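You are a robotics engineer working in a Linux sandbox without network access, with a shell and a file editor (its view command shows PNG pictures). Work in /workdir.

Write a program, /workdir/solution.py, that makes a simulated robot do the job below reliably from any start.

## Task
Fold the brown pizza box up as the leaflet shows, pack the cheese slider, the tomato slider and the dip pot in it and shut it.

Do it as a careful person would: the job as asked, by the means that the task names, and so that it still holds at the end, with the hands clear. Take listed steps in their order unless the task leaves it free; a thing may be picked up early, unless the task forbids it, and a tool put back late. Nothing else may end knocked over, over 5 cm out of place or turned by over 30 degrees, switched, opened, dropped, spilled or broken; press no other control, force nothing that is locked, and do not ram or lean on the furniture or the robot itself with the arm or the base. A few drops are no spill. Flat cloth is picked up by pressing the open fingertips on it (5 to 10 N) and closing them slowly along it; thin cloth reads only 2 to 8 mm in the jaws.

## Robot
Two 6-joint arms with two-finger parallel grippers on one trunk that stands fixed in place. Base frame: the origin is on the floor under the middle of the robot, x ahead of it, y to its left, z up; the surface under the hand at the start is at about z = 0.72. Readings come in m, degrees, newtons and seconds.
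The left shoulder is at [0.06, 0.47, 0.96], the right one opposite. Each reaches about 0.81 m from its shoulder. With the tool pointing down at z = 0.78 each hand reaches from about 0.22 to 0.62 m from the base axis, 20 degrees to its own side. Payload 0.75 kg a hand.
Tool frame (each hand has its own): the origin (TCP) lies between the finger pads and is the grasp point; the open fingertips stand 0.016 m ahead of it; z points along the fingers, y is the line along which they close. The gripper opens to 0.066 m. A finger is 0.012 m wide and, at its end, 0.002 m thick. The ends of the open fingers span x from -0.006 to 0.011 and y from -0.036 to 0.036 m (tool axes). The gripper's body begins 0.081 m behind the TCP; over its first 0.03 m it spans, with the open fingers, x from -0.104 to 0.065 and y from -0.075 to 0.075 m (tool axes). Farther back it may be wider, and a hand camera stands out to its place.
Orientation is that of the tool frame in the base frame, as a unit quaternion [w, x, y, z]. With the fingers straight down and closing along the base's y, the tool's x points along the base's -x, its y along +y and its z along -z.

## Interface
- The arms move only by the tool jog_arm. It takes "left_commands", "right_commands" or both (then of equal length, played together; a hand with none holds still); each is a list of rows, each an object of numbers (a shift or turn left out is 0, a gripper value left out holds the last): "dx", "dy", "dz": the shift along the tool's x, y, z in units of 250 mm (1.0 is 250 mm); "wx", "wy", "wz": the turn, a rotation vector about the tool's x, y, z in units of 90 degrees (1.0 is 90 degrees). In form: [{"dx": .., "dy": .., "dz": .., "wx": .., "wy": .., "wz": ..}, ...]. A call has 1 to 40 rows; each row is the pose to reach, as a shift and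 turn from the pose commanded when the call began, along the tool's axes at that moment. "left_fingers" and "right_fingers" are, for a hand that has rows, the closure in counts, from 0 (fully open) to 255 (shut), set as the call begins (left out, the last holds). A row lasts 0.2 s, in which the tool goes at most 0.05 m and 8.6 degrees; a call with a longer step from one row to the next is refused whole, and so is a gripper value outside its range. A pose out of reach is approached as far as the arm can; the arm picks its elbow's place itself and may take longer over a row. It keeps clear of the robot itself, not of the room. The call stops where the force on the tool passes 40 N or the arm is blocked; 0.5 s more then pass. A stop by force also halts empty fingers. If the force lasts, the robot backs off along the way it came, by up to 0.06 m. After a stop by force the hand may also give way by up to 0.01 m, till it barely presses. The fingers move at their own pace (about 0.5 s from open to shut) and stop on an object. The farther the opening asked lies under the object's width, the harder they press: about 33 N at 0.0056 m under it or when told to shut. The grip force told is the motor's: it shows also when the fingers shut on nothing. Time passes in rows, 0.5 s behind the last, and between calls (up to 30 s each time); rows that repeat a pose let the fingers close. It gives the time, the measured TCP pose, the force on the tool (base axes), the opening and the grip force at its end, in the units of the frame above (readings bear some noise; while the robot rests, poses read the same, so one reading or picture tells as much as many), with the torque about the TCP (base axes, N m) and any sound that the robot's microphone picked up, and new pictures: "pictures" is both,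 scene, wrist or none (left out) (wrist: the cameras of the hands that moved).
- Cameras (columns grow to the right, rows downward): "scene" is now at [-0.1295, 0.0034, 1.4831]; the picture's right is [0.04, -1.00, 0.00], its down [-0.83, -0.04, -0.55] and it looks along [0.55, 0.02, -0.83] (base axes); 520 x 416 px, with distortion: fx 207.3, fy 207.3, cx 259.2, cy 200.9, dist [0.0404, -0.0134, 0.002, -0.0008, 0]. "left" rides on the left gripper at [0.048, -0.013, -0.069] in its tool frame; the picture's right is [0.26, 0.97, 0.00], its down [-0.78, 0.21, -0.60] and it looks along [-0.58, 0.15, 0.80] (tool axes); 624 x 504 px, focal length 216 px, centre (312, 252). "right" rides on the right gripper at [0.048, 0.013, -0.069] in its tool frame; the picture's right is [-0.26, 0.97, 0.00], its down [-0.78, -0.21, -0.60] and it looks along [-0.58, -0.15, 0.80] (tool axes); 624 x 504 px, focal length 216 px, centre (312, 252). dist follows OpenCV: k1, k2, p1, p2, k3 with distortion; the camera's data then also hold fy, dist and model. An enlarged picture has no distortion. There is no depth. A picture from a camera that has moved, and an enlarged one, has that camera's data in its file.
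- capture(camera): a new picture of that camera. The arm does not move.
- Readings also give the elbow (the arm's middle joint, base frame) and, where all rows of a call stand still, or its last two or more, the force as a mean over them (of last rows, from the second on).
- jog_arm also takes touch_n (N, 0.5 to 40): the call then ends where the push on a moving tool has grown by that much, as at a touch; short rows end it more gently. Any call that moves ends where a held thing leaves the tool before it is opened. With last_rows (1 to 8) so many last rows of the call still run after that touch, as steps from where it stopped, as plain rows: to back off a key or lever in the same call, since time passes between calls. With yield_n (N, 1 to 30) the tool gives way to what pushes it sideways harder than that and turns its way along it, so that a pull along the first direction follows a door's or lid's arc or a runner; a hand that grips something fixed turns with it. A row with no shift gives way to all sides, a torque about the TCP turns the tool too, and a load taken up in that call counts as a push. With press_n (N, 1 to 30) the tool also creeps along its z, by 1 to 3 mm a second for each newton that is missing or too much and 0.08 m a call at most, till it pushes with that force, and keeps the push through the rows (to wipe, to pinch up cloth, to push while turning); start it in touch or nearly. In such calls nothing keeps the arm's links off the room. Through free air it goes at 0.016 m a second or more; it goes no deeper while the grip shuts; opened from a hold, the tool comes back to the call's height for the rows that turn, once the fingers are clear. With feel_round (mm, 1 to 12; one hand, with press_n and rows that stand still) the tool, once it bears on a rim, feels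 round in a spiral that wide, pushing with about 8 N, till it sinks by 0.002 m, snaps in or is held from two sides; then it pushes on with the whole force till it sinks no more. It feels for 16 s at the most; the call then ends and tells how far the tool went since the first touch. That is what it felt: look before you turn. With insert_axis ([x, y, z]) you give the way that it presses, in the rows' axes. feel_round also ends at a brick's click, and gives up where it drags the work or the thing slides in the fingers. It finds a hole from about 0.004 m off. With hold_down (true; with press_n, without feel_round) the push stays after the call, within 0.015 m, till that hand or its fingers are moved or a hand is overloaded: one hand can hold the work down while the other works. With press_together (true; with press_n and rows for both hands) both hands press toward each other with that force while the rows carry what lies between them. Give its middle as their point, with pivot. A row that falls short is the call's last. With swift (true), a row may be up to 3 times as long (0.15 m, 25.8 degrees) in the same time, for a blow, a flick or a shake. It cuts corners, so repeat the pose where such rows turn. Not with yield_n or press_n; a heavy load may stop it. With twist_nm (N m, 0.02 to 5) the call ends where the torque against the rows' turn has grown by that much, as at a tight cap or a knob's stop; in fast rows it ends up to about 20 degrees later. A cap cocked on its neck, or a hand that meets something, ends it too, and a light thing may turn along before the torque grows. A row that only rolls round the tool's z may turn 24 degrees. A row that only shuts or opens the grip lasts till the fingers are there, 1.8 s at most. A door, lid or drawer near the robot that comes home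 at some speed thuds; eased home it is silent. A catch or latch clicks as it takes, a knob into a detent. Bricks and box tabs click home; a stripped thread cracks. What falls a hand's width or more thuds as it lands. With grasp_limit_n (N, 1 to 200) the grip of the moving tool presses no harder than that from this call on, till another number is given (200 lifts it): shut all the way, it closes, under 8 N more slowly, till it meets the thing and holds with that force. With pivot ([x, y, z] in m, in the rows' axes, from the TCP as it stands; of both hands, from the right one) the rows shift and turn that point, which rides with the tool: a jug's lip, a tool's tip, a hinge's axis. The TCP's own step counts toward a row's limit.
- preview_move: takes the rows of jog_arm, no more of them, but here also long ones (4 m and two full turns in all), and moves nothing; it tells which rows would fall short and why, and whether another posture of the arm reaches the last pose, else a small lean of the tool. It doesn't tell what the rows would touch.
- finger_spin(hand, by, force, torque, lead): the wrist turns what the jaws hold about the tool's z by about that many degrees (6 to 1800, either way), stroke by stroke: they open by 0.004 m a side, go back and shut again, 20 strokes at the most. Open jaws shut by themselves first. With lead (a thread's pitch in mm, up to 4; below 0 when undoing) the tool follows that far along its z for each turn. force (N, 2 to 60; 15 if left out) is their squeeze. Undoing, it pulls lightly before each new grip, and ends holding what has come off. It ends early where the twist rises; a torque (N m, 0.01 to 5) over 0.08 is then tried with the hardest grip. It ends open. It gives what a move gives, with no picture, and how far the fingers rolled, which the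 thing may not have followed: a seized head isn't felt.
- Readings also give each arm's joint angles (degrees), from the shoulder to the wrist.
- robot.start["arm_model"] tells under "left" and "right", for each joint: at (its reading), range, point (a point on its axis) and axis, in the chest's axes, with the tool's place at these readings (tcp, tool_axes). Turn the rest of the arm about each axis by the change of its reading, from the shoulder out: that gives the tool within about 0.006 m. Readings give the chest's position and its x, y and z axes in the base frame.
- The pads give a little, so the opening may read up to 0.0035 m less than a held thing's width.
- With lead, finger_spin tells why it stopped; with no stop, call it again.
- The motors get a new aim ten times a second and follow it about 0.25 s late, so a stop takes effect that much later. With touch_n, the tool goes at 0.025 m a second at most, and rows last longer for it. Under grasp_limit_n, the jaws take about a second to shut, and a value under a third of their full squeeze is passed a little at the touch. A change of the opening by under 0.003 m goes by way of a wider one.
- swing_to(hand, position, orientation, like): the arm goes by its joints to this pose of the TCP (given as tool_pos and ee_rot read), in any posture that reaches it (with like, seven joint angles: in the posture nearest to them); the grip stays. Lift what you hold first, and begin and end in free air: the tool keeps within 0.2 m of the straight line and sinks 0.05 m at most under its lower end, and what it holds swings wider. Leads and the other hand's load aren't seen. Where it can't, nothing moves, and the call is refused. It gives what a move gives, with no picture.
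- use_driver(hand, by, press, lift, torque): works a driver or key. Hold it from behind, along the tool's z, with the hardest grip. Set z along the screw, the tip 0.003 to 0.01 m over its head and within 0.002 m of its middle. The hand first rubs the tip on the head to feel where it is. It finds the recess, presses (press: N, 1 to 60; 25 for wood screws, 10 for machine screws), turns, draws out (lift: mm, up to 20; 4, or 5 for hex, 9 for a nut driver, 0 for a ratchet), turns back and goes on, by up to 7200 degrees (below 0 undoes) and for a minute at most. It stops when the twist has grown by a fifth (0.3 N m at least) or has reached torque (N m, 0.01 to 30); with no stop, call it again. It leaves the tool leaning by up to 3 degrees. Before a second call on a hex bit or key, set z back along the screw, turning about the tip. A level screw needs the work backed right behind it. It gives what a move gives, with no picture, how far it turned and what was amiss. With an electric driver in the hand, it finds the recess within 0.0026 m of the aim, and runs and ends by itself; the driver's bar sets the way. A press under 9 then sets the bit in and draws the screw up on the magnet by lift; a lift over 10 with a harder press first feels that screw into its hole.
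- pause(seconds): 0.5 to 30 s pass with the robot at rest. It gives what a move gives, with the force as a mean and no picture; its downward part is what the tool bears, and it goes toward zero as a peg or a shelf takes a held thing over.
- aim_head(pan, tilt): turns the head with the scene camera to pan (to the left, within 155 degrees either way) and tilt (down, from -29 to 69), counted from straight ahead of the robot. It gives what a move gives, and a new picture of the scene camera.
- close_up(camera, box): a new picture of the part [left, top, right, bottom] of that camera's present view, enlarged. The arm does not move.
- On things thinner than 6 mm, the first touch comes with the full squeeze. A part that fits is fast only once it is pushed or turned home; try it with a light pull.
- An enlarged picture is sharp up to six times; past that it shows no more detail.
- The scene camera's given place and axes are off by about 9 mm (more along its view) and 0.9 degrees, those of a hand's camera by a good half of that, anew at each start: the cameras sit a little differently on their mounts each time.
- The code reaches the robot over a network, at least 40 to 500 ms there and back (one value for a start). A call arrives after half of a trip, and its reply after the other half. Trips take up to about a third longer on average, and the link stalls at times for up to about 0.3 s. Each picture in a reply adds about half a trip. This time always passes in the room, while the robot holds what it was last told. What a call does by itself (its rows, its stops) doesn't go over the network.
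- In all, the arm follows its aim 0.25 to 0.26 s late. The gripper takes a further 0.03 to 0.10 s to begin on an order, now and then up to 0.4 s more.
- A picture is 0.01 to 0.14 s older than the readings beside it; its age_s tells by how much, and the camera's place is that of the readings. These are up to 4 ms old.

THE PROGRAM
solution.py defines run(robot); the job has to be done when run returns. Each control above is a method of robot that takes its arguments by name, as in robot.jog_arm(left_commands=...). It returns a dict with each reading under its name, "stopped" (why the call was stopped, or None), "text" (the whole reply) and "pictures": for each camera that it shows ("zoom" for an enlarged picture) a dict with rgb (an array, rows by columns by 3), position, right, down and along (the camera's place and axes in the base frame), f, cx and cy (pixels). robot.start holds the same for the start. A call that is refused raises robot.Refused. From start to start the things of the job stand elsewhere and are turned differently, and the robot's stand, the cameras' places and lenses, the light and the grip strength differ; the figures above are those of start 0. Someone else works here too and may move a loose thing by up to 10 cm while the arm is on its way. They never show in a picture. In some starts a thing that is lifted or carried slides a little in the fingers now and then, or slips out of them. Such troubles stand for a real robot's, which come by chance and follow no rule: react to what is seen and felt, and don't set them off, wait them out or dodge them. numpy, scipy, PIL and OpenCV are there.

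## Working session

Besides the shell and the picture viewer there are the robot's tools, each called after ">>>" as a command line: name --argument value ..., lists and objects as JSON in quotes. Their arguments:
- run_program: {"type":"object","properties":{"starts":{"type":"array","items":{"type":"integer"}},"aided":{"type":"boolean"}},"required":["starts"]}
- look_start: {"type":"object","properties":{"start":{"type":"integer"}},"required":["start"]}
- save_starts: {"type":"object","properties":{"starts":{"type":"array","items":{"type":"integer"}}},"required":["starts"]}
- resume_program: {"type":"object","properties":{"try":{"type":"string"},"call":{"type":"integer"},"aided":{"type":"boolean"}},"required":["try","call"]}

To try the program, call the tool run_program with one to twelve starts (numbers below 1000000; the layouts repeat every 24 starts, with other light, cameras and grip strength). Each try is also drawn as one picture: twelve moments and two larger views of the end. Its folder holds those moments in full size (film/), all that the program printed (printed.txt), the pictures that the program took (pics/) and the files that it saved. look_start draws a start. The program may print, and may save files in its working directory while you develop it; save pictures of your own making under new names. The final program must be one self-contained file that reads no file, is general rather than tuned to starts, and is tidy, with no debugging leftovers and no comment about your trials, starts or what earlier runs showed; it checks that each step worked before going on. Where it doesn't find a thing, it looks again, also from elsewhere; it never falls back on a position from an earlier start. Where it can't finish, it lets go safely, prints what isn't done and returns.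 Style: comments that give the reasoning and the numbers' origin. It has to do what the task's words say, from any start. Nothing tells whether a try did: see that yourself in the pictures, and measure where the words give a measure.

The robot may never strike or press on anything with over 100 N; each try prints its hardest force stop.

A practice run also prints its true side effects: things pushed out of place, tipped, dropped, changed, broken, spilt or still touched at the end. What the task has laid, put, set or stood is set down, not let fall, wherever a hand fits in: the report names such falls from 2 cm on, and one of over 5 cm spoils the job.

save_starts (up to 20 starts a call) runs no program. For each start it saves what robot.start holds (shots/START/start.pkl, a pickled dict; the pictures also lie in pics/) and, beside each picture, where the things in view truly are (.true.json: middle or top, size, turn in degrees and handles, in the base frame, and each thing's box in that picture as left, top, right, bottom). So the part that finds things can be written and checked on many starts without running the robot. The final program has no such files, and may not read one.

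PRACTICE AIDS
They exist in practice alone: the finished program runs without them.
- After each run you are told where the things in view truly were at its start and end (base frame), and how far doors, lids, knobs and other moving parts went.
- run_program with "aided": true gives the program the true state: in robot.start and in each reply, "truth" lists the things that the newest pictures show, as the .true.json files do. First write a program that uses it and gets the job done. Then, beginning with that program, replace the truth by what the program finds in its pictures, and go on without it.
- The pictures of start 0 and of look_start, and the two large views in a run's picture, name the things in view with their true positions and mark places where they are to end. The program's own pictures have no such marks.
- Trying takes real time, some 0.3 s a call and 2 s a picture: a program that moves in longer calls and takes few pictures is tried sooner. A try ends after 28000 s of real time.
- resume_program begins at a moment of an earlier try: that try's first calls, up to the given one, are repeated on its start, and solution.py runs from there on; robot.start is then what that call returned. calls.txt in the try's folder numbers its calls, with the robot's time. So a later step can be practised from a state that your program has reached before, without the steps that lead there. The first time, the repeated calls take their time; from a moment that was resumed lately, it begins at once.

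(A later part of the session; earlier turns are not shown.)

```bash
cd /workdir; cat src/e_vision.py
```

```text
# ---------------------------------------------------------------- seeing

def sample(image, pixels):
    return map_coordinates(image, [pixels[..., 1] - 0.5, pixels[..., 0] - 0.5], order=1, mode='nearest')


def edge_samples(spacing=6.0):
    """Points along all panels' rims, on both faces: panel number, place in the flat blank, direction."""
    found = []
    for number, panel in enumerate(PANELS.values()):
        corners = np.array(panel.corners, float)
        for a, b in zip(corners, np.roll(corners, -1, axis=0)):
            for d in np.arange(3, norm(b - a) - 2, spacing):
                found += [(number, *(a + unit(b - a) * d), z, *unit(b - a), 0) for z in (0, CARD)]
    found = np.array(found)
    return found[:, 0].astype(int), found[:, 1:4], found[:, 4:]


RIM_PANEL, RIM_POINT, RIM_RUN = edge_samples()


def rim_points(box, index=slice(None), shift=0.0, inset=0.0):
    """The rim samples in the room, shifted along the rim, and set in by a share of the way to the card's other face."""
    R, t = (np.array([getattr(slab, key) for slab in box.slabs.values()])[RIM_PANEL[index]] for key in 'Rt')
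    points = RIM_POINT[index] + shift * RIM_RUN[index] + inset * UP * (CARD - 2 * RIM_POINT[index])
    return np.einsum('nij,nj->ni', R, points) + t


def finger_outline():
    """Points and directions along the edges of the open fingers that the hand's camera sees against the room."""
    points, runs = [], []
    for s in (1, -1):
        near, far = np.array([8.2, s * (FULL_GAP / 2 + 1.5), TIP[2]]), np.array([-1.6, s * FULL_GAP / 2, TIP[2]])
        flank, face = np.array([0.2, s * 0.45, -1]), np.array([-0.35, s * 0.1, -1])
        for a, b in ((near + flank * 3, near + flank * 22), (far + [7.8, 0, 0], far + [1.5, 0, 0]),
                     (far + face * 3, far + face * 30)):
            points += [a + (b - a) * f for f in np.linspace(0, 1, 8)]
            runs += [unit(b - a)] * 8
    return np.array(points), np.array(runs)


def hidden_by(balls, eye, points):
    """Whether the robot's balls stand between the eye and the points; those around the eye itself do not count."""
    to_balls, wide = balls - eye, np.resize(RADII, balls.shape[-2]) + 4
    along, far = unit(points - eye) @ np.swapaxes(to_balls, -1, -2), norm(to_balls)[..., None, :]
    return ((far ** 2 - along ** 2 < wide ** 2) & (along > 0) & (along < norm(points - eye)[..., None])
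            & (far > wide + 8)).any(-1)


class View:
    """A picture, its camera, and the robot's own parts that may hide things in it."""

    def __init__(self, picture, arm, balls):
        self.arm, self.balls = arm, balls
        self.read = arm and arm.read
        self.told = (np.column_stack([picture[key] for key in ('right', 'down', 'along')]),
                     np.array(picture['position']) * 1000)
        self.R, self.eye = self.told
        self.focal = np.array([picture['f'], picture.get('fy', picture['f'])])
        self.centre = np.array([picture['cx'], picture['cy']])
        self.lens = picture.get('dist')
        self.raw = picture['rgb'].astype(np.float32)
        self.rgb = cv2.GaussianBlur(self.raw, (0, 0), 0.7)
        self.grey = self.rgb.mean(-1)
        # Red minus blue over the sum tells brown card from the grey table whatever the shading.
        # Where the red is overexposed, up to half of that difference is lost.
        red, _, blue = np.moveaxis(self.rgb, -1, 0)
        self.warmth = (red - blue) / (self.rgb.sum(-1) + 30) * np.interp(red, [243, 255], [1, 1.8])

    @cached_property
    def structure(self):
        """Local means of the products xx, xy and yy of the brightness' relative slopes."""
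        shade = np.log(cv2.GaussianBlur(self.raw.mean(-1), (0, 0), 0.6) + 15)
        y, x = np.gradient(shade)
        return [cv2.GaussianBlur(product, (0, 0), 1.1) for product in (x * x, x * y, y * y)]

    @cached_property
    def blind(self):
        """Zero where the picture shows the room, nan where the robot is in the way."""
        rows, columns = self.grey.shape
        rays = self.rays(np.stack(np.meshgrid(np.arange(2, columns, 4.0), np.arange(2, rows, 4.0)), -1))
        seen = self.shows(self.eye + rays * ((TABLE - self.eye[2]) / np.minimum(rays[..., 2:], -0.05)), 4)
        return np.where(cv2.resize(seen.astype(np.uint8), (columns, rows), interpolation=cv2.INTER_NEAREST), 0, np.nan)

    def project(self, points, pose=None):
        R, eye = pose or (self.R, self.eye)
        d = (points - eye) @ R
        p = d[..., :2] / np.maximum(d[..., 2:], 1e-3)
        if self.lens is not None:
            k1, k2, p1, p2, k3 = self.lens
            r2, xy = (p ** 2).sum(-1, keepdims=True), p.prod(-1, keepdims=True)
            p = p * (1 + k1 * r2 + k2 * r2 ** 2 + k3 * r2 ** 3) + 2 * xy * [p1, p2] + (r2 + 2 * p ** 2) * [p2, p1]
        return p * self.focal + self.centre

    def rays(self, pixels):
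        p = (pixels - self.centre) / self.focal
        return unit(np.concatenate([p, np.ones_like(p[..., :1])], -1)) @ self.R.T

    def shows(self, points, border=8):
        """Whether points are in the picture and not behind the robot."""
        pixels, d = self.project(points), points - self.eye
        far, rays = norm(d), unit(d)
        seen = (pixels > border).all(-1) & (pixels < np.array(self.grey.shape[::-1]) - border).all(-1)
        seen &= (d @ self.R[:, 2] > 20) & (PLATE.range_along(self.eye, rays) > far)
        return seen & ~hidden_by(self.balls, self.eye, points)

    def card_range(self, box, pixels):
        rays = self.rays(pixels)
        return np.min([slab.range_along(self.eye, rays) for slab in box.solids()], axis=0)

    def outline(self, box, index=np.arange(len(RIM_PANEL))):
        """Rim samples that should show as edges: numbers, pixels, outward normals, and whether card lies behind."""
        index = index[self.shows(rim_points(box, index))]
        points = rim_points(box, index)
        pixels, far = self.project(points), norm(points - self.eye)
        normals = unit(self.project(rim_points(box, index, 1.0)) - pixels + 1e-9)[:, ::-1] * [1, -1]
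        beyond = self.card_range(box, pixels + np.multiply.outer([-7, -3, -0.8, 0.8, 3, 7], normals)) - far
        flip = beyond[2] > beyond[3]
        normals[flip], beyond[:, flip] = -normals[flip], beyond[::-1, flip]
        inner = np.isfinite(beyond[3:]).all(0) & (beyond[3] > 8)
        edge = (abs(beyond[2]) < 5) & (inner | np.isinf(beyond[3:]).all(0))
        return index[edge], pixels[edge], normals[edge], inner[edge]

    def edginess(self, pixels, normals, inner, steps):
        """How much each step along the normals looks like the edge; from 1 on it counts as one."""
        line = pixels[:, None] + normals[:, None] * steps[:, None]
        before, behind = (line + normals[:, None] * d for d in (-1, 1))
        # Against the room, warmth drops; a drop onto the black of the robot does not count.
        lit = np.minimum(*(sample(self.grey, line + normals[:, None] * d) for d in (-3, 3))) > 35
        drop = (sample(self.warmth, before) - sample(self.warmth, behind)) * lit / 0.035
        # Against other card, there is the cut edge's pattern or a step in brightness.
        x, y = normals.T[..., None]
        xx, xy, yy = (sample(image, line) for image in self.structure)
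        slope = np.sqrt(np.maximum(xx * x * x + 2 * xy * x * y + yy * y * y, 0)) / 0.045
        return np.where(inner[:, None], slope, drop)

    def support(self, box, index):
        """Evidence for these rim samples: up to 1 for each that lies on an edge, down to -1 for each that does not."""
        _, pixels, normals, inner = self.outline(box, index)
        return np.sum(np.clip(self.edginess(pixels, normals, inner, np.arange(-2.0, 3)).max(1), 0, 2) - 1)

    def match(self, box, reach):
        """Where the edges really are, searched within 'reach' pixels: numbers, pixels, normals, how many were sought."""
        index, pixels, normals, inner = self.outline(box)
        if reach > 6:       # edges within the card's own area are too easily mistaken from afar
            index, pixels, normals, inner = (a[~inner] for a in (index, pixels, normals, inner))
        steps = np.arange(-reach, reach + 0.1, 0.5)
        edge = self.edginess(pixels, normals, inner, steps)
        best, rows = edge.argmax(1), np.arange(len(index))
        found = (edge[rows, best] > 1) & (best > 0) & (best < len(steps) - 1)
        best = np.clip(best, 1, len(steps) - 2)
        a, b, c = (edge[rows, best + k] for k in (-1, 0, 1))
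        offset = steps[best] + 0.5 * np.clip(0.5 * (a - c) / (a - 2 * b + c - 1e-9), -1, 1)
        # Where the fluted cut face shows, the edge is found about a third of the way into it.
        points, middles = rim_points(box, index), rim_points(box, index, inset=0.35)
        cut_shows = np.sum((middles - points) * (self.eye - points), axis=1) > 0
        offset += cut_shows * np.sum((pixels - self.project(middles)) * normals, axis=1)
        return index[found], (pixels + normals * offset[:, None])[found], normals[found], len(index)

    def contrast(self, image, points, outward, places):
        """For each place (x, y, heading) of an outline: summed contrast across it, and how many samples show."""
        turns, limit = np.swapaxes(rot(2, np.radians(places[:, 2])), 1, 2), np.array(image.shape[::-1]) - 1
        image, values = image + self.blind, []
        for ring in (points - outward, points + outward):
            x, y = np.moveaxis(np.clip(self.project(ring @ turns + (places * [1, 1, 0])[:, None]), 0, limit), -1, 0)
            values.append(image[y.astype(int), x.astype(int)])
        difference = np.clip(values[0] - values[1], -0.5, 1)
        return np.nansum(difference, axis=1), np.isfinite(difference).sum(1)

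    def stronger(self, channel, than, least):
        """From 0 to 1: where a colour outweighs another by the logarithm 'least' more than it does in grey things.

        Patches much wider than the food, such as clothes, are left out.
        """
        ratio = np.log((self.rgb[..., channel] + 10) / (self.rgb[..., than] + 10))
        image = np.clip((ratio - np.percentile(ratio[self.grey > 60], 25) - least) / 0.4, 0, 1) * (self.grey > 25)
        if self.arm is None:
            width = int(0.08 * self.focal[0]) | 1       # 80 mm, a metre off
            image = cv2.morphologyEx(image, cv2.MORPH_TOPHAT, np.ones((width, width), np.uint8))
        return image


def match_fingers(view, grey, mount, reach):
    """Where the dark fingers' outline lies in the mean of a hand's pictures."""
    points, runs = finger_outline()
    pixels = view.project(points, mount)
    normals = unit(view.project(points + runs * 0.1, mount) - pixels)[:, ::-1] * [1, -1]
    inside = np.c_[np.full(len(points), 2.0), np.sign(points[:, 1]) * (FULL_GAP / 2 + 6), np.full(len(points), -4.0)]
    normals *= np.sign(np.sum((pixels - view.project(inside, mount)) * normals, axis=1))[:, None]
    steps = np.arange(-reach - 1, reach + 1.01, 0.25)
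    profile = sample(grey, pixels[:, None] + normals[:, None] * steps[:, None])
    rise = profile[:, 8:] - profile[:, :-8]
    weight = (np.maximum(rise - 0.6 * rise.max(1)[:, None], 0)
              * (abs(np.arange(rise.shape[1]) - rise.argmax(1)[:, None]) < 8))
    offset = weight @ steps[4:-4] / (weight.sum(1) + 1e-9)
    found = rise.max(1) > 20
    return points[found], (pixels + normals * offset[:, None])[found], normals[found]


def grid(middle, reach, step, turn=0, turn_step=1):
    """Places (x, y, heading) around a middle one."""
    shifts = np.arange(-(reach // step), reach // step + 1) * step
    turns = np.arange(-(turn // turn_step), turn // turn_step + 1) * turn_step
    return middle + np.stack(np.meshgrid(shifts, shifts, turns), -1).reshape(-1, 3)


def best_match(marks, places):
    """The place where outlines (view, image, points, outward) match best, and their mean contrast there.

    Hidden samples count for a little less than a fair match, so that it gains nothing to hide.
    """
    scores = []
    for part in np.array_split(places, len(places) // 3000 + 1):
        total, seen = np.sum([view.contrast(*mark, part) for view, *mark in marks], axis=0)
        scores.append(total / (0.7 * seen + 0.3 * max(len(mark[2]) for mark in marks) + 1))
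    scores = np.concatenate(scores)
    return places[scores.argmax()], scores.max()


def slide_box(views, box, reach, step, turn):
    """The box at the place where its outline best parts card from the rest, within 'reach' and 'turn' of where it is."""
    marks, back = [], rot(2, np.radians(box.place[2]))
    for view in views:
        index, _, normals, inner = view.outline(box, np.arange(0, len(RIM_PANEL), 3))
        points = (rim_points(box, index) - box.place * [1, 1, 0]) @ back
        outward = unit(normals @ view.R[:, :2].T) @ back * step * 0.7
        marks.append((view, view.warmth / 0.07, points[~inner], outward[~inner]))
    return box.moved(best_match(marks, grid(box.place, reach, step, turn, step / 3))[0])


def bent(box, hinges, angles):
    """The two creases of the wall top lie too close to tell apart, so they are taken to bend alike."""
    angles = dict(zip(hinges, angles))
    return box.folded(angles | {'inner wall': angles['wall top']} if 'wall top' in angles else angles)


def swing_hinges(views, box, ranges):
    """The box with the named hinges at those angles of their ranges that the pictures support best."""
    tries = [bent(box, ranges, angles) for angles in itertools.product(*ranges.values())]
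    moving = np.flatnonzero(norm(rim_points(tries[0]) - rim_points(tries[-1])) > 4)
    moving = moving[::len(moving) // 150 + 1]
    return max(tries, key=lambda guess: sum(view.support(guess, moving) for view in views)
               - sum(abs(guess.angles[name] - box.angles[name]) for name in ranges) / 20)


def find_blank(view):
    """The flat blank's place in a scene picture, by sliding its shape over the card-coloured cells; or None."""
    cell = 4.0
    x, y = np.arange(0, 900, cell), np.arange(-700, 600, cell)
    points = np.stack(np.broadcast_arrays(x[:, None], y, TABLE + CARD), -1)
    warmth, grey = (sample(image, view.project(points)) for image in (view.warmth, view.grey))
    shown = view.shows(points, 2) & (grey > 60)
    warmth -= np.percentile(warmth[shown], 35)          # the bare table sets the light's colour
    vote = np.where((warmth > 0.05) & (warmth < 0.24), 1, -1).astype(np.float32) * shown
    best = 0, None
    for heading in range(0, 360, 3):
        shape = np.zeros((201, 201), np.uint8)
        for panel in PANELS.values():
            corners = np.array(panel.corners) @ rot(2, np.radians(heading))[:2, :2].T / cell + 100
            cv2.fillConvexPoly(shape, np.round(corners[:, ::-1]).astype(np.int32), 1)
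        kernel = 2.0 * shape - cv2.dilate(shape, np.ones((11, 11)))     # card inside, none in a band around
        score = cv2.filter2D(vote, -1, kernel, borderType=cv2.BORDER_CONSTANT)
        i, j = np.unravel_index(score.argmax(), score.shape)
        if score[i, j] > best[0]:
            best = score[i, j], (x[i], y[j], heading)
    return Box(best[1]) if best[0] * cell ** 2 > 40000 else None      # a third of the blank's area at least


def rectangle_marks(length, width):
    """Points along the sides of a rectangle about the origin, and the outward direction at each."""
    outward = np.repeat([(1.0, 0, 0), (0, 1, 0), (-1, 0, 0), (0, -1, 0)], 14, axis=0)
    along = np.cross(UP, outward) * np.tile(np.linspace(-0.93, 0.93, 14), 4)[:, None]
    return (outward + along) * [length / 2, width / 2, 0], outward


def find_leaflet(views, box):
    """The leaflet's stand: a white board of 420 x 328 mm that leans back at 54 degrees and faces the work."""
    points, outward = rectangle_marks(420, 328)
    lean, middle = rot(0, np.radians(54)), UP * (TABLE + 164 * sin(54))
    places = grid([450, 0, 0], 650, 20, 180, 5)
    toward = (box.place - places)[:, :2]
    places = places[(np.sum(unit(toward) * np.c_[sin(places[:, 2]), -cos(places[:, 2])], axis=1) > 0.75)
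                    & (abs(norm(toward) - 400) < 200) & (places[:, 0] > 200)]
    for step, blot in ((16, 17), (7, 5), (3, 1)):       # at first the print is blotted out
        whites = [np.log(cv2.morphologyEx(view.rgb.min(-1), cv2.MORPH_CLOSE, np.ones((blot, blot))) + 20) / 0.2
                  + np.where(view.grey > 70, 0, np.nan) for view in views]
        place, _ = best_match([(view, white, points @ lean.T + middle, outward @ lean.T * step)
                               for view, white in zip(views, whites)], places)
        places = grid(place, 2.5 * step, step / 2.5, step / 2, step / 10)
    R = rot(2, np.radians(place[2])) @ lean
    return Slab(rectangle(-210, 210, -200, 164), 60, R, place * [1, 1, 0] + middle - R[:, 2] * 60)


def find_tray(view, near):
    """The steel tray of 100 x 270 mm, by the fine lines of its rim."""
    points, outward = rectangle_marks(104, 274)
    xx, _, yy = view.structure
    mark = view, np.sqrt(xx + yy) / 0.08, points + UP * (TABLE + 7), outward * 5
    place, _ = best_match([mark], grid([*near[:2], 0], 90, 6, 90, 3))
    place, _ = best_match([mark], grid(place, 6, 2, 3, 1))
    return Slab(rectangle(-50, 50, -135, 135), 9, rot(2, np.radians(place[2])), np.r_[place[:2], TABLE])


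def loose_hinges(panel):
    """The hinges that work on a panel may have bent, in the order to search them, and the angles to try."""
    if panel == 'front wall':
        return [{'front wall': range(0, 100, 5), 'wall top': range(0, 95, 6)}]
    if panel == 'lid':
        return [{'back wall': range(35, 96, 6), 'lid': range(0, 95, 5)}, {'flap': range(40, 112, 4)}]
    ears = [name for name in PANELS if PANELS[name].parent == panel and 'ear' in name]
    return ([{panel: range(-20 if 'ear' in panel else 0, 112, 3)}] if panel else []) + [
        {ear: range(-21, 6, 3)} for ear in ears]


# How far off the calibration's unknowns may be: per arm six joints and the camera's turn and place, then
# the scene camera's turn and place.
ARM_DOUBT = np.r_[np.radians([1, 1, 1, 3, 2, 3]), np.radians([0.6] * 3), [5.0] * 3]
DOUBT = np.r_[ARM_DOUBT, ARM_DOUBT, np.radians([1.0] * 3), [9.0] * 3] / 2
# After it, a hand's camera is still a little off, in another way in each posture.
POSTURE_DOUBT = np.r_[np.tile(np.r_[np.zeros(6), np.radians([0.06] * 3), [0.25] * 3], 2), np.zeros(6)]
HINGES = [name for name in PANELS if name not in ('base', 'inner wall')]


class Watcher(Mover):
    """Adds the cameras: calibration, and following the box through its folds."""

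    def __init__(self, robot):
        super().__init__(robot)
        self.errors = np.zeros(len(DOUBT))
        self.scene = None
        for arm in self.arms:
            (R, eye), (p, tool) = View(robot.start['pictures'][arm.name], arm, None).told, self.tool_reading(arm)
            arm.mount = Rotation.from_matrix(tool.T @ R).as_matrix(), (eye - p) @ tool

    def arm_errors(self, arm, errors):
        return errors[:12] if arm is self.left else errors[12:24]

    def mount(self, arm, errors):
        e = self.arm_errors(arm, errors)
        return turn(e[6:9]) @ arm.mount[0], arm.mount[1] + e[9:]

    def camera(self, view, errors):
        if view.arm is None:
            return turn(errors[24:27]) @ view.told[0], view.told[1] + errors[27:]
        tip, R = view.arm.pose(view.read + self.arm_errors(view.arm, errors)[:6])
        mount_R, mount_p = self.mount(view.arm, errors)
        return R @ mount_R, tip + R @ (mount_p - TIP)

    def view(self, picture, arm=None):
        view = View(picture, arm, np.concatenate([a.balls(a.measured()) for a in self.arms]))
        view.R, view.eye = self.camera(view, self.errors)
        return view

    def hand_view(self, arm):
        return self.view(self.robot.capture(camera=arm.name)['pictures'][arm.name], arm)

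    def zoom_view(self, around=None, size=290):
        """An enlarged scene picture of about 'size' mm to each side of a point, or of the box."""
        scene = self.scene
        if around is None:
            points = rim_points(self.box)
            around = points[points[:, 0] > 200].mean(0)         # the robot's plate hides the rest
        middle, half = scene.project(around), size * scene.focal[0] / norm(around - scene.eye)
        limits = np.clip(np.r_[middle - [half, half * 0.8], middle + [half, half * 0.8]], 0,
                         np.tile(scene.grey.shape[::-1], 2))
        reply = self.robot.close_up(camera='scene', box=limits.astype(int).tolist())
        return self.view(reply['pictures']['zoom'])

    def fit(self, views, box, reaches, hinges=(), doubt=POSTURE_DOUBT):
        """Fit the box's place, the named hinges and the calibration, as far as it is in doubt, to the views' edges.

        Returns the box, the calibration and the share of the edges that lie within 2 pixels.
        """
        count = 3 + len(hinges)
        x = start = np.r_[box.place, [box.angles[name] for name in hinges], self.errors]
        hands = [[view for view in views if view.arm is arm] for arm in self.arms if doubt is DOUBT]
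        hands = [(group[0], np.mean([view.grey for view in group], axis=0)) for group in hands if group]
        doubt = np.r_[20, 20, 3, [1.5] * len(hinges), doubt]
        steps = np.diag(doubt)[doubt > 0]

        def unpack(x):
            return bent(box.moved(x[:3]), hinges, x[3:count]), x[count:]

        def misses(x):
            guess, errors = unpack(x)
            points = rim_points(guess)
            out = [np.sum((view.project(points[index], self.camera(view, errors)) - pixels) * normals, axis=1)
                   for view, (index, pixels, normals, _) in zip(views, rims)]
            out += [3 * np.sum((view.project(points, self.mount(view.arm, errors)) - pixels) * normals, axis=1)
                    for (view, _), (points, pixels, normals) in zip(hands, fingers)]
            return np.concatenate(out)

        for reach in reaches:
            guess, errors = unpack(x)
            for view in views:
                view.R, view.eye = self.camera(view, errors)
            rims = [view.match(guess, reach) for view in views]
            fingers = [match_fingers(view, grey, self.mount(view.arm, errors), reach) for view, grey in hands]
            miss = misses(x)
            slopes = np.array([misses(x + step * 1e-3) - miss for step in steps]).T / 1e-3
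            for _ in range(5):      # Gauss-Newton with Cauchy weights, so that false edges count for little
                weighted = slopes.T / (1 + (miss / max(0.7, reach / 5)) ** 2)
                x = x - np.linalg.solve(weighted @ slopes + np.eye(len(steps)),
                                        weighted @ miss + (x - start)[doubt > 0] / doubt[doubt > 0]) @ steps
                miss = misses(x)
        matched = sum(len(rim[0]) for rim in rims)
        return *unpack(x), np.sum(abs(miss[:matched]) < 2) / max(60, sum(rim[3] for rim in rims))

    def locate(self, views, box, panel, reach):
        """The box as the views show it, searched within 'reach' of this one, and the share of its edges found."""
        for view in views:
            view.R, view.eye = self.camera(view, self.errors)
        if reach > 30:
            box = slide_box(views, box, reach, 14, 35)
        box = self.fit(views, slide_box(views, box, 30, 6, 10), (10, 7))[0]
        for ranges in loose_hinges(panel):
            box = swing_hinges(views, box, ranges)
        box, _, share = self.fit(views, box, (8, 5, 3), HINGES)
        return box, share

    def lookout(self, arm, panel):
        """A pose from which the hand's camera sees the box, and the arm hides little from the scene camera."""
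        n, some = 1200, np.arange(0, len(RIM_PANEL), 13)
        points = rim_points(self.box, some)
        weights = 1.0 + 6 * (np.array(list(PANELS))[RIM_PANEL[some]] == panel)
        z = unit(self.rng.uniform([-1, -1, -1.4], [1, 1, -0.9], (n, 3)))
        q = arm.solve(np.average(points, 0, weights) - z * self.rng.uniform(170, 290, (n, 1)),
                      frame(z, self.rng.normal(size=(n, 3))))
        q = q[joint_room(q) > 8]
        q = q[self.free_space(arm, q, arm.gap) > 40]
        if not len(q):
            raise Miss(f'the {arm.name} camera has no free view')
        tips, R = arm.pose(q)
        d = (points - (tips + R @ (arm.mount[1] - TIP))[:, None]) @ R @ arm.mount[0]
        # The fingers fill the lower part of the picture.
        seen = (abs(d[..., 0]) < 1.25 * d[..., 2]) & (abs(d[..., 1] + 0.63 * d[..., 2]) < 0.46 * d[..., 2])
        balls = arm.balls(q)
        score = (seen - 1.5 * hidden_by(balls, self.scene.eye, points)) @ weights / weights.sum()
        for slab in self.things.values():
            score -= 0.3 * hidden_by(balls, self.scene.eye, slab.t[None])[:, 0] * (slab.t[2] < TABLE + 10)
        return arm.pose(q[(score - 0.08 * abs(q - arm.q).max(1)).argmax()])

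    def look_around(self, panel=None):
        """Pictures of the box from both hands and from above."""
        for arm in self.arms:
            try:
                self.fly(arm, *self.lookout(arm, panel))
            except Miss as miss:
                print(f'Looking from where the hand is: {miss}')
        return [self.zoom_view(), *map(self.hand_view, self.arms)]

    def look(self, panel=None, before=None):
        """Find the box again after work on a panel: near where it should be, else anywhere within reach of that."""
        guesses = [self.box] + [before] * (before not in (None, self.box))
        guesses += [Box(box.place, 'lid' if box.ground == 'base' else 'base', box.angles)
                    for box in guesses if panel == 'back wall']
        for least in (0.55, 0.5, 0.4):
            views = self.look_around(panel)
            found = [self.locate(views, box, panel, 30) for box in guesses[:4 if panel == 'back wall' else 1]]
            if max(share for _, share in found) < 0.62:
                found += [self.locate(views, box, panel, 210) for box in guesses]
            box, share = max(found, key=lambda pair: pair[1])
            self.note('look', box, [share for _, share in found])
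            if share > least:
                self.box = box
                return
        raise GiveUp('the box is not to be made out in the pictures')

    def check_place(self):
        """Someone may have moved the box since the last look."""
        moved = slide_box([self.zoom_view()], self.box, 110, 10, 0)
        self.note('check', moved.place - self.box.place)
        if norm(moved.place - self.box.place) > 15:
            raise Miss('the box has been moved')

    def viewpoints(self, arm, count):
        """Poses with unlike wrist angles from which the hand's camera has the blank in the middle of its picture."""
        n = 3000
        tips = self.box.at(30, 0, 0) + self.rng.uniform([-120, -200, 110], [200, 260, 180], (n, 3))
        R = tilted(unit((arm.shoulder - self.box.at(0, 0)) * [1, 1, 0]), self.rng.uniform(-12, 48, n),
                   self.rng.uniform(-35, 35, n), self.rng.uniform(-180, 180, n))
        q = arm.solve(tips, R)
        eye, look = tips + R @ (arm.mount[1] - TIP), R @ unit([-0.25, 0, 0.95])
        centred = eye + look * ((TABLE - eye[:, 2]) / look[:, 2])[:, None]
        q = q[(joint_room(q) > 5) & (look[:, 2] < -0.6) & (abs(q[:, 5]) < 2.3)
              & (norm(centred - self.box.at(45, 0)) < 75)]
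        q = q[self.free_space(arm, q, FULL_GAP) > 45]
        if len(q) < count:
            raise Miss(f'the {arm.name} camera cannot get a look at the blank')
        chosen = [abs(q - arm.q).max(1).argmin()]
        while len(chosen) < count:
            chosen.append(norm((q[:, None] - q[chosen]) * [2, 1, 1, 1, 1, 0.5]).min(1).argmax())
        q = q[chosen][np.argsort(q[chosen, 5])]
        return zip(*arm.pose(q if abs(q[0, 5] - arm.q[5]) < abs(q[-1, 5] - arm.q[5]) else q[::-1]))

    def calibrate(self):
        """The readings are degrees off, the work needs millimetres: use the blank as a calibration target."""
        views = []
        for arm in self.arms:
            for tip, R in self.viewpoints(arm, 6):
                try:
                    self.fly(arm, tip, R)
                except Miss as miss:
                    print(f'Looking from where the hand is: {miss}')
                self.move(arm, rest=1)
                views.append(self.hand_view(arm))
            self.park(arm)
        views.append(self.zoom_view())
        box, errors, share = self.fit(views, self.box, (40, 28, 18, 10, 5, 3, 3), doubt=DOUBT)
        self.note('calibration', share)
        if share < 0.6:
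            raise Miss('the pictures of the blank do not agree')
        self.box, self.errors, self.things['leaflet'] = box, errors, find_leaflet(views[::2], box)
        self.scene.R, self.scene.eye = self.camera(self.scene, errors)
        for arm in self.arms:
            arm.offsets = self.arm_errors(arm, errors)[:6]
            self.settle(arm)

    def find_bearings(self):
        """Find the blank and calibrate on it. If that fails, look again with the hands out of the way."""
        self.scene = self.view(self.robot.start['pictures']['scene'])
        for _ in range(4):
            self.box = find_blank(self.scene)
            try:
                if self.box is None:
                    raise Miss('the blank is not in view')
                self.things['leaflet'] = find_leaflet([self.scene], self.box)
                return self.calibrate()
            except Miss as miss:
                print(f'Looking again: {miss}')
            for arm in self.arms:
                self.park(arm)
            self.scene = self.view(self.robot.capture(camera='scene')['pictures']['scene'])
        raise GiveUp('could not find the flat box')
```

```bash
cd /workdir; cat src/c_arm.py src/d_motion.py
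```

```text
# ---------------------------------------------------------------- the arms
# Link lengths and joint ranges are those of robot.start['arm_model'].

UPPER_ARM = np.array([59.55, 0.0, 300.0])
FOREARM, HAND = 300.0, 199.7
TOOL_IN_WRIST = np.array([[0.0, 0, 1], [0, 1, 0], [-1, 0, 0]])
JOINT_AXES = (2, 1, 1, 0, 1, 0)
# The elbow is kept off full stretch and the wrist off straight, where small moves need big joint turns.
JOINT_RANGE = np.radians([[-170, 170], [-100, 68], [14, 172], [-170, 170], [12, 120], [-170, 170]])
TIP = np.array([3.3, 0.0, 15.5])     # between the fingers' ends, in the tool frame
FULL_GAP = 66.0

# The joints are springs (N m a radian) with friction: a fixed part (N m) and a share of the load.
# Fitted to how far the readings trail the commands, free and pressing.
STIFFNESS = np.array([65.0, 270, 230, 45, 60, 15])
DRY_FRICTION = np.array([0.32, 0.1, 0.3, 0.08, 0.08, 0.07])
LOAD_FRICTION = 0.36

# The hand as balls (x, y, z, radius) in the tool frame: rail, both cameras, motor and wrist.
HAND_BALLS = np.array(
    [(x, y, -86, 16) for x in (-21, 9) for y in (-60, -36, -12, 12, 36, 60)]
    + [(53, 13, -83, 15), (53, -13, -83, 15), (34, 0, -92, 16), (-58, 0, -106, 22), (-88, 0, -117, 31),
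       (0, 22, -120, 30), (0, -22, -120, 30), (0, 0, -160, 35), (0, 0, -200, 36)], float)
# One finger likewise, y counted from its end's inner face; the first ball is the part that does the touching.
FINGER_BALLS = np.array([(2.7, 3, 8, 5), (1.7, 6.5, -5, 8), (0.6, 10, -19, 11), (-0.5, 14, -34, 14),
                         (12, 17.5, -44, 12), (-14, 17.5, -44, 12), (-1.6, 17, -62, 16)], float)
FINGER_COUNT = 2 * len(FINGER_BALLS)
RADII = np.r_[np.repeat(FINGER_BALLS[:, 3], 2), HAND_BALLS[:, 3], [32] * 6, [40] * 4]

# The plate that carries both shoulders overhangs the table, lower than the box's walls stand; measured in pictures.
PLATE = Slab(rectangle(-250, 170, -600, 600), 73, t=np.array([0, 0, 760.0]))
TABLE_TOP = Slab(rectangle(-2000, 2000, -2000, 2000), 500, t=np.array([0, 0, TABLE - 500]))

Way = namedtuple('Way', 'tip R force step', defaults=(NO_FORCE, 10.0))


def chain(shoulder, q):
    """For any array of postures: joint axes, points on them, the tip and the tool's axes."""
    R = np.broadcast_to(np.eye(3), q.shape[:-1] + (3, 3))
    p = np.broadcast_to(shoulder, q.shape[:-1] + (3,))
    axes, points = [], []
    links = {1: UPPER_ARM, 2: np.array([FOREARM, 0, 0]), 5: np.array([HAND, 0, 0])}
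    for j, axis in enumerate(JOINT_AXES):
        axes.append(R[..., axis])
        points.append(p)
        R = R @ rot(axis, q[..., j] - (np.pi / 2 if j == 2 else 0))
        if j in links:
            p = p + R @ links[j]
    R = R @ TOOL_IN_WRIST
    return np.stack(axes, -2), np.stack(points, -2), p + R @ TIP, R


def finger_counts(gap):
    """Closure counts for an opening; the linkage is slightly curved."""
    return int(round(np.interp(gap, [0, 24, 45, FULL_GAP], [255, 160, 80, 0])))


class Arm:
    """One arm. Postures are true joint angles: the readings plus the offsets found by calibration."""

    def __init__(self, name):
        side = 1 if name == 'left' else -1
        self.name = name
        self.shoulder = np.array([60.0, 470.0 * side, 960.0])
        self.signs = np.array([-1, 1, 1, -1, 1, -1]) if side > 0 else np.ones(6)
        self.offsets = np.zeros(6)
        self.q = self.read = self.sent = self.mount = None     # aim, reading, last command, camera place
        self.sliding = np.zeros(6)                             # which way each joint's friction was last taken up
        self.force = NO_FORCE
        self.gap, self.holding = FULL_GAP, False

    def pose(self, q=None):
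        return chain(self.shoulder, self.q if q is None else q)[2:]

    def measured(self):
        return self.read + self.offsets

    def solve(self, tip, R):
        """The elbow-up, wrist-down posture for any array of poses; nan where out of reach."""
        wrist_R = R @ TOOL_IN_WRIST.T
        w = tip - R @ TIP - wrist_R[..., 0] * HAND - self.shoulder
        r, d = np.hypot(w[..., 0], w[..., 1]), norm(w)
        upper, crank = norm(UPPER_ARM), np.arctan2(UPPER_ARM[0], UPPER_ARM[2])
        c = (upper ** 2 + d ** 2 - FOREARM ** 2) / (2 * upper * d)
        raised = np.pi / 2 - np.arctan2(w[..., 2], r) - np.arccos(np.where(abs(c) < 1, c, np.nan))
        q0, q1 = np.arctan2(w[..., 1], w[..., 0]), raised - crank
        q2 = np.arctan2(r - upper * np.sin(raised), w[..., 2] - upper * np.cos(raised)) % (2 * np.pi) - q1
        M = np.swapaxes(rot(2, q0) @ rot(1, q1 + q2 - np.pi / 2), -1, -2) @ wrist_R
        return np.stack([q0, q1, q2, np.arctan2(M[..., 1, 0], -M[..., 2, 0]),
                         np.arccos(np.clip(M[..., 0, 0], -1, 1)), np.arctan2(M[..., 0, 1], M[..., 0, 2])], -1)

    def balls(self, q=None, gap=None):
        """Centres of the balls that cover fingers, hand, forearm and upper arm."""
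        _, points, tip, R = chain(self.shoulder, self.q if q is None else q)
        fingers = np.repeat(FINGER_BALLS[:, :3], 2, axis=0)
        fingers[:, 1] += (self.gap if gap is None else gap) / 2
        fingers[1::2, 1] *= -1
        hand = (np.r_[fingers, HAND_BALLS[:, :3]] - TIP) @ np.swapaxes(R, -1, -2) + tip[..., None, :]
        shoulder, elbow, wrist = (points[..., j, None, :] for j in (1, 2, 4))
        return np.concatenate([hand, wrist + (elbow - wrist) * np.linspace(1 / 6, 1, 6)[:, None],
                               elbow + (shoulder - elbow) * np.linspace(0.15, 0.6, 4)[:, None]], -2)

    def command_for(self, q, force):
        """The TCP pose to command so that the soft joints come to rest at q, pushing with that force."""
        axes, points, tip, R = chain(self.shoulder, q)
        elbow, wrist = points[2], points[4]
        masses = ((1, 0.8, points[1] + (elbow - points[1]) * 0.7), (2, 0.8, elbow + (wrist - elbow) * 0.55),
                  (4, 0.4, wrist + (tip - wrist) * 0.23), (5, 0.6, tip + R @ [-18, 0, -115]))
        weight = sum(np.cross(axes, (at - points) / 1000) @ UP * 9.81 * kg * (np.arange(6) <= last)
                     for last, kg, at in masses)
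        push = np.cross(axes, (tip - points) / 1000) @ force
        friction = DRY_FRICTION + LOAD_FRICTION * abs(weight + push)
        # What the robot's own weight compensation leaves over grows with the shoulder's load.
        load = -weight[1]
        sag = np.radians([0, -0.15 * (load - 6), 0.08 * (load - 7), 0.3, -0.1 * (load - 7), -0.2])
        tip, R = self.pose(q - self.offsets + sag + (push + friction * self.sliding) / STIFFNESS)
        return tip - R @ TIP, R


def joint_room(q):
    """Degrees left to the nearest end of a joint's range."""
    room = np.degrees(np.minimum(q - JOINT_RANGE[:, 0], JOINT_RANGE[:, 1] - q).min(-1))
    return np.nan_to_num(room, nan=-99)


def clearance(balls, solids, skip=0):
    """Least distance from the balls, but for the first 'skip', to any of the solids."""
    least = np.full(balls.shape[:-2], 999.0)
    for solid in solids:
        least = np.minimum(least, (solid.distance(balls[..., skip:, :]) - RADII[skip:]).min(-1))
    return least


def arm_to_arm(a, b):
    squares = (a ** 2).sum(-1)[..., :, None] + (b ** 2).sum(-1)[..., None, :] - 2 * a @ np.swapaxes(b, -1, -2)
    return (np.sqrt(np.maximum(squares, 0)) - RADII[:, None] - RADII).min((-1, -2))


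# ---------------------------------------------------------------- moving

Plan = namedtuple('Plan', 'score arm R index tips q balls')


def tilted(toward, lean, side, roll=0.0):
    """Tool axes with the wrist leaning 'toward' and to the left of that; at roll 0 the jaws close that way."""
    across = np.cross(UP, toward)
    z = -unit(UP + np.multiply.outer(np.tan(np.radians(lean)), toward)
              + np.multiply.outer(np.tan(np.radians(side)), across))
    return frame(z, np.cross(z, across)) @ rot(2, np.radians(roll))


def resting_height(R):
    """How far above a level surface the middle of the tilted 10 x 4 mm tip is when it touches."""
    return 4.9 * abs(R[..., 2, 0]) + 2 * abs(R[..., 2, 1])


class Mover:
    """Plays paths on the robot and finds paths that keep clear of the room and the other arm."""

    def __init__(self, robot):
        self.robot = robot
        self.left, self.right = self.arms = Arm('left'), Arm('right')
        self.rng = np.random.default_rng(0)
        self.box = None
        self.things = {}        # everything on the table but the box, as slabs
        self.clicks = 0
        self.take(robot.start)
        for arm in self.arms:
            arm.q, arm.sent = arm.measured(), self.tool_reading(arm)

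    def other(self, arm):
        return self.right if arm is self.left else self.left

    def tool_reading(self, arm):
        w, x, y, z = self.reply[arm.name + '_ee_rot']
        return np.array(self.reply[arm.name + '_tool_pos']) * 1000, Rotation.from_quat([x, y, z, w]).as_matrix()

    def opening(self, arm):
        return self.reply[arm.name + '_finger_gap'] * 1000

    def take(self, reply):
        """Note a reply. Joint readings are rounded to 0.1 degrees, so the finer tool reading sharpens them."""
        self.reply = reply
        self.clicks += sum(line.count('click') for line in re.findall(r'^heard:.*', reply['text'], re.M))
        for arm in self.arms:
            q = np.radians(np.delete(reply[arm.name + '_joint angles'], 2)) * arm.signs
            p, R = self.tool_reading(arm)
            axes, points, tip, R_joints = chain(arm.shoulder, q)
            tcp = tip - R_joints @ TIP
            rates = np.r_[np.cross(axes, tcp - points).T / 0.1, axes.T / 0.0012, np.eye(6) / 0.0005]
            misses = np.r_[(p - tcp) / 0.1, turn_vector(R @ R_joints.T) / 0.0012, np.zeros(6)]
            arm.read = q + np.linalg.lstsq(rates, misses, rcond=None)[0]
        return reply

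    def play(self, paths, gaps=None, **options):
        """Run lists of (posture, force), one row each, on one or both arms."""
        count = max(len(path) for path in paths.values())
        poses = {}
        for arm, path in paths.items():
            poses[arm] = []
            for q, force in path + path[-1:] * (count - len(path)):
                axes, points, tip, _ = chain(arm.shoulder, q)
                # Friction acts against the way each joint goes; a growing push sinks in by 0.25 mm a newton.
                sink = 0.25 * force * max(1 - norm(arm.force) / max(norm(force), 1e-6), 0)
                shift = q - arm.q + np.linalg.solve(np.c_[np.cross(axes, tip - points), axes].T, np.r_[sink, 0, 0, 0])
                arm.sliding = np.clip(arm.sliding + shift / np.radians(0.08), -1, 1)
                arm.q, arm.force = q, force
                poses[arm].append(arm.command_for(q, force))
        for arm, gap in (gaps or {}).items():
            arm.gap = gap
            options[arm.name + '_fingers'] = finger_counts(gap)
        slides = 0
        while poses[arm]:
            poses = {arm: seq[1:] for arm, seq in self.legal_rows(poses).items()}
            for arm, seq in poses.items():
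                p0, R0 = arm.sent
                options[arm.name + '_commands'] = [
                    dict(zip(('dx', 'dy', 'dz', 'wx', 'wy', 'wz'),
                             np.r_[(p - p0) @ R0 / 250, turn_vector(R0.T @ R) / (np.pi / 2)].tolist()))
                    for p, R in seq[:40]]
            try:
                stopped = self.take(self.robot.jog_arm(**options))['stopped']
            except self.robot.Refused as refusal:
                for arm in paths:
                    arm.force = NO_FORCE
                    arm.q = arm.measured()
                raise Miss(str(refusal)) from refusal
            for arm, seq in poses.items():
                arm.sent = self.tool_reading(arm) if stopped else seq[:40][-1]
            # Open jaws that slide off a panel are taken for a lost hold; that is no reason to stop.
            slid = re.search(r'row (\d+) \((\w+) hand\): the held thing left', stopped or '')
            if stopped and not (slid and not getattr(self, slid[2]).holding):
                for arm in paths:
                    arm.q, arm.force = arm.measured(), NO_FORCE
                raise Miss(stopped)
            slides += bool(slid)
            poses = {arm: seq[int(slid[1]) - (slides < 4) if slid else 40:] for arm, seq in poses.items()}
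            for arm in paths:
                if f'{arm.name} hand out of reach' in self.reply['text'] and not poses[arm] and (
                        norm(arm.pose(arm.measured())[0] - arm.pose()[0]) > 9 + norm(arm.force)):
                    self.settle(arm)
                    raise Miss(f'the {arm.name} hand fell short')

    @staticmethod
    def legal_rows(poses):
        """The last commanded pose and these, with more between where a row would pass 50 mm or 8.6 degrees."""
        rows = {arm: [arm.sent] for arm in poses}
        for goals in zip(*poses.values()):
            steps = [(seq[-1], p - seq[-1][0], turn_vector(seq[-1][1].T @ R))
                     for seq, (p, R) in zip(rows.values(), goals)]
            parts = int(max(max(norm(d) / 48, np.degrees(norm(w)) / 8.4) for _, d, w in steps)) + 1
            for seq, ((p, R), d, w) in zip(rows.values(), steps):
                seq += [(p + d * i / parts, R @ turn(w * i / parts)) for i in range(1, parts + 1)]
        return rows

    def straight(self, arm, ways):
        """Rows that take the tip through the ways in straight lines."""
        (tip, R), force, rows = arm.pose(), arm.force, []
        for way in ways:
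            w = turn_vector(R.T @ way.R)
            count = max(1, int(np.ceil(max(norm(way.tip - tip) / way.step, np.degrees(norm(w)) / 6,
                                           norm(way.force - force) / 6) - 1e-6)))
            for f in np.arange(1, count + 1) / count:
                q = arm.solve(tip + (way.tip - tip) * f, R @ turn(w * f))
                if joint_room(q) < -9 or abs(q - (rows[-1][0] if rows else arm.q)).max() > 1:
                    raise Miss(f'the {arm.name} arm cannot follow its path')
                rows.append((q, force + (way.force - force) * f))
            tip, R, force = way.tip, way.R, way.force
        return rows

    def move(self, arm, *ways, gap=None, rest=0, **options):
        """Move one hand. If the other presses on the box, it leans against half of the sideways push."""
        rows = self.straight(arm, ways or [Way(*arm.pose(), arm.force)])
        paths = {arm: rows + rows[-1:] * rest}
        holder = self.other(arm)
        if holder.force[2] < 0 and any(force.any() for _, force in rows):
            paths[holder] = [(holder.q, np.r_[-force[:2] / 2, holder.force[2]]) for _, force in rows]
        self.play(paths, None if gap is None else {arm: gap}, **options)

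    def settle(self, arm):
        """In free air: put what the arm is off its aim into the next commands."""
        arm.q = arm.measured()
        arm.sent = arm.command_for(arm.q, arm.force)

    def room(self):
        return [PLATE, *self.things.values()]

    def rate(self, arm, R, tips, gap, boxes, touched=(), cost=0.0, keep=30):
        """The best of many strokes, whose tip passes tips[:, k] with axes R or R[:, k] while the box is boxes[k].

        The fingers may touch the named panels and come down to the table; all else should stay 25 mm off.
        """
        q = arm.solve(tips, R if R.ndim == 4 else R[:, None])
        room = joint_room(q).min(1)
        smooth = abs(np.diff(q, axis=1, prepend=q[:, :1])).max((1, 2)) < 2.2
        index = np.flatnonzero((room > 0) & smooth)
        q, cost = q[index], np.broadcast_to(cost, len(R))[index]
        balls = arm.balls(q, gap)
        clear = np.minimum(clearance(balls, self.room()), clearance(balls, [TABLE_TOP], FINGER_COUNT)).min(1)
        near = clear < 40       # the robot refuses commands that meet its plate, and those lack the offsets
        clear[near] = np.minimum(clear[near], clearance(arm.balls(q[near] - arm.offsets, gap), [PLATE]).min(1) + 2)
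        for k, box in enumerate(boxes):
            at = balls[:, min(k, q.shape[1] - 1)]
            clear = np.minimum(clear, clearance(at, box.solids(), FINGER_COUNT))
            clear = np.minimum(clear, clearance(at, box.solids(*touched), 2) + 10)
        score = (np.minimum(clear, 25) + 3 * np.minimum(clear - 10, 0) + 0.5 * np.minimum(room[index], 15)
                 - cost - 1.5 * abs(q[:, 0] - arm.q).max(1))
        return [Plan(score[i], arm, R[index[i]], index[i], tips[index[i]], q[i], balls[i])
                for i in np.argsort(-score)[:keep] if clear[i] > 3]

    @staticmethod
    def pair(first, second):
        """The best two plans, one of each list, that also keep the arms apart: score and both plans."""
        best = -np.inf, None, None
        scores, balls = np.array([b.score for b in second]), np.array([b.balls for b in second], np.float32)
        for a in first if second else ():
            hopeful = np.flatnonzero(a.score + scores + 30 > best[0])
            if len(hopeful):
                apart = arm_to_arm(a.balls.astype(np.float32), balls[hopeful, :, None]).min((1, 2))
                total = a.score + scores[hopeful] + np.minimum(apart, 30) + 3 * np.minimum(apart - 15, 0)
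                total[apart < 6] = -np.inf
                if total.max() > best[0]:
                    best = total.max(), a, second[hopeful[total.argmax()]]
        return best

    def free_space(self, arm, q, gap):
        balls = arm.balls(q, gap)
        solids = self.room() + [TABLE_TOP] + (self.box.solids() if self.box else [])
        return np.minimum(clearance(balls, solids), arm_to_arm(balls, self.other(arm).balls()) - 5)

    def route(self, arm, goal, gap):
        """Postures from here to the goal with straight, free joint moves between them; None if none is found."""
        nodes = [arm.q, goal]
        for q in (arm.q, goal):
            tip, R = arm.pose(q)
            home = unit((arm.shoulder - tip) * [1, 1, 0])
            nodes += [arm.solve(tip + shift, R) for d in (25, 60, 130)
                      for shift in (UP * d, -R[:, 2] * d, (UP + home) * d)]
            spread = tip + UP * 130 + home * 60 + self.rng.normal(0, 70, (25, 3))
            nodes += list(arm.solve(spread, Rotation.from_rotvec(self.rng.normal(0, 0.3, (25, 3))).as_matrix() @ R))
        nodes = np.array(nodes[:2] + [q for q in nodes[2:] if joint_room(q) > 0])
        tips, space = arm.pose(nodes)[0], self.free_space(arm, nodes, gap)

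        def length(i, j):
            return max(norm(tips[i] - tips[j]) / 45, np.degrees(abs(nodes[i] - nodes[j]).max()) / 8)

        def free(i, j):
            f = np.linspace(0, 1, int(3 * length(i, j)) + 3)
            wanted = np.minimum(20, np.minimum(space[i] + 12 * f * length(i, j) / 4,
                                               space[j] + 12 * (1 - f) * length(i, j) / 4) - 2)
            return (self.free_space(arm, nodes[i] + f[:, None] * (nodes[j] - nodes[i]), gap) > wanted).all()

        queue, done = [(0.0, 0.0, [0])], set()
        while queue:
            _, so_far, path = heapq.heappop(queue)
            if path[-1] in done or (len(path) > 1 and not free(*path[-2:])):
                continue
            if path[-1] == 1:
                return nodes[path]
            done.add(path[-1])
            for j in range(len(nodes)):
                if j not in done and (j == 1 or space[j] > 15):
                    total = so_far + length(path[-1], j) + 1
                    heapq.heappush(queue, (total + length(j, 1), total, path + [j]))
        return None

    def fly(self, arm, tip, R, gap=None, **options):
        """Take a free hand to a pose, sending the other one out of the way if it has to."""
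        goal = arm.solve(tip, R)
        if joint_room(goal) < -9:
            raise Miss(f'a place is out of reach of the {arm.name} arm')
        other, widest = self.other(arm), max(arm.gap, gap or 0)
        crowded = arm_to_arm(arm.balls(goal, widest), other.balls()) < 30 and not other.force.any()
        postures = None if crowded else self.route(arm, goal, widest)
        if postures is None and not other.force.any() and norm(other.pose()[0] - self.parking(other)) > 30:
            self.park(other)
        if postures is None:
            postures = self.route(arm, goal, widest)
        if postures is None:
            raise Miss(f'no free way for the {arm.name} arm')
        rows = []
        for a, b in zip(postures, postures[1:]):
            tips, axes = arm.pose(a + np.linspace(0, 1, 11)[:, None] * (b - a))
            turns = np.degrees(norm(turn_vector(np.swapaxes(axes[:-1], 1, 2) @ axes[1:])))
            count = int(10 * max(norm(np.diff(tips, axis=0)).max() / 40, turns.max() / 7.5)) + 1
            rows += [(a + (b - a) * f, NO_FORCE) for f in np.r_[np.arange(1, count + 1) / count, 1]]
        self.play({arm: rows}, None if gap is None else {arm: gap}, **options)
        self.settle(arm)

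    @staticmethod
    def parking(arm):
        """Well above the table and off to the arm's own side."""
        return np.array([300.0, arm.shoulder[1] * 0.75, 1060.0])

    def park(self, arm):
        R = tilted(np.array([0.0, 1.0, 0.0]), np.zeros(12), np.zeros(12), np.arange(12) * 30.0)
        tips = np.broadcast_to(self.parking(arm), (12, 1, 3))
        self.fly(arm, self.parking(arm), self.rate(arm, R, tips, arm.gap, [])[0].R)
```

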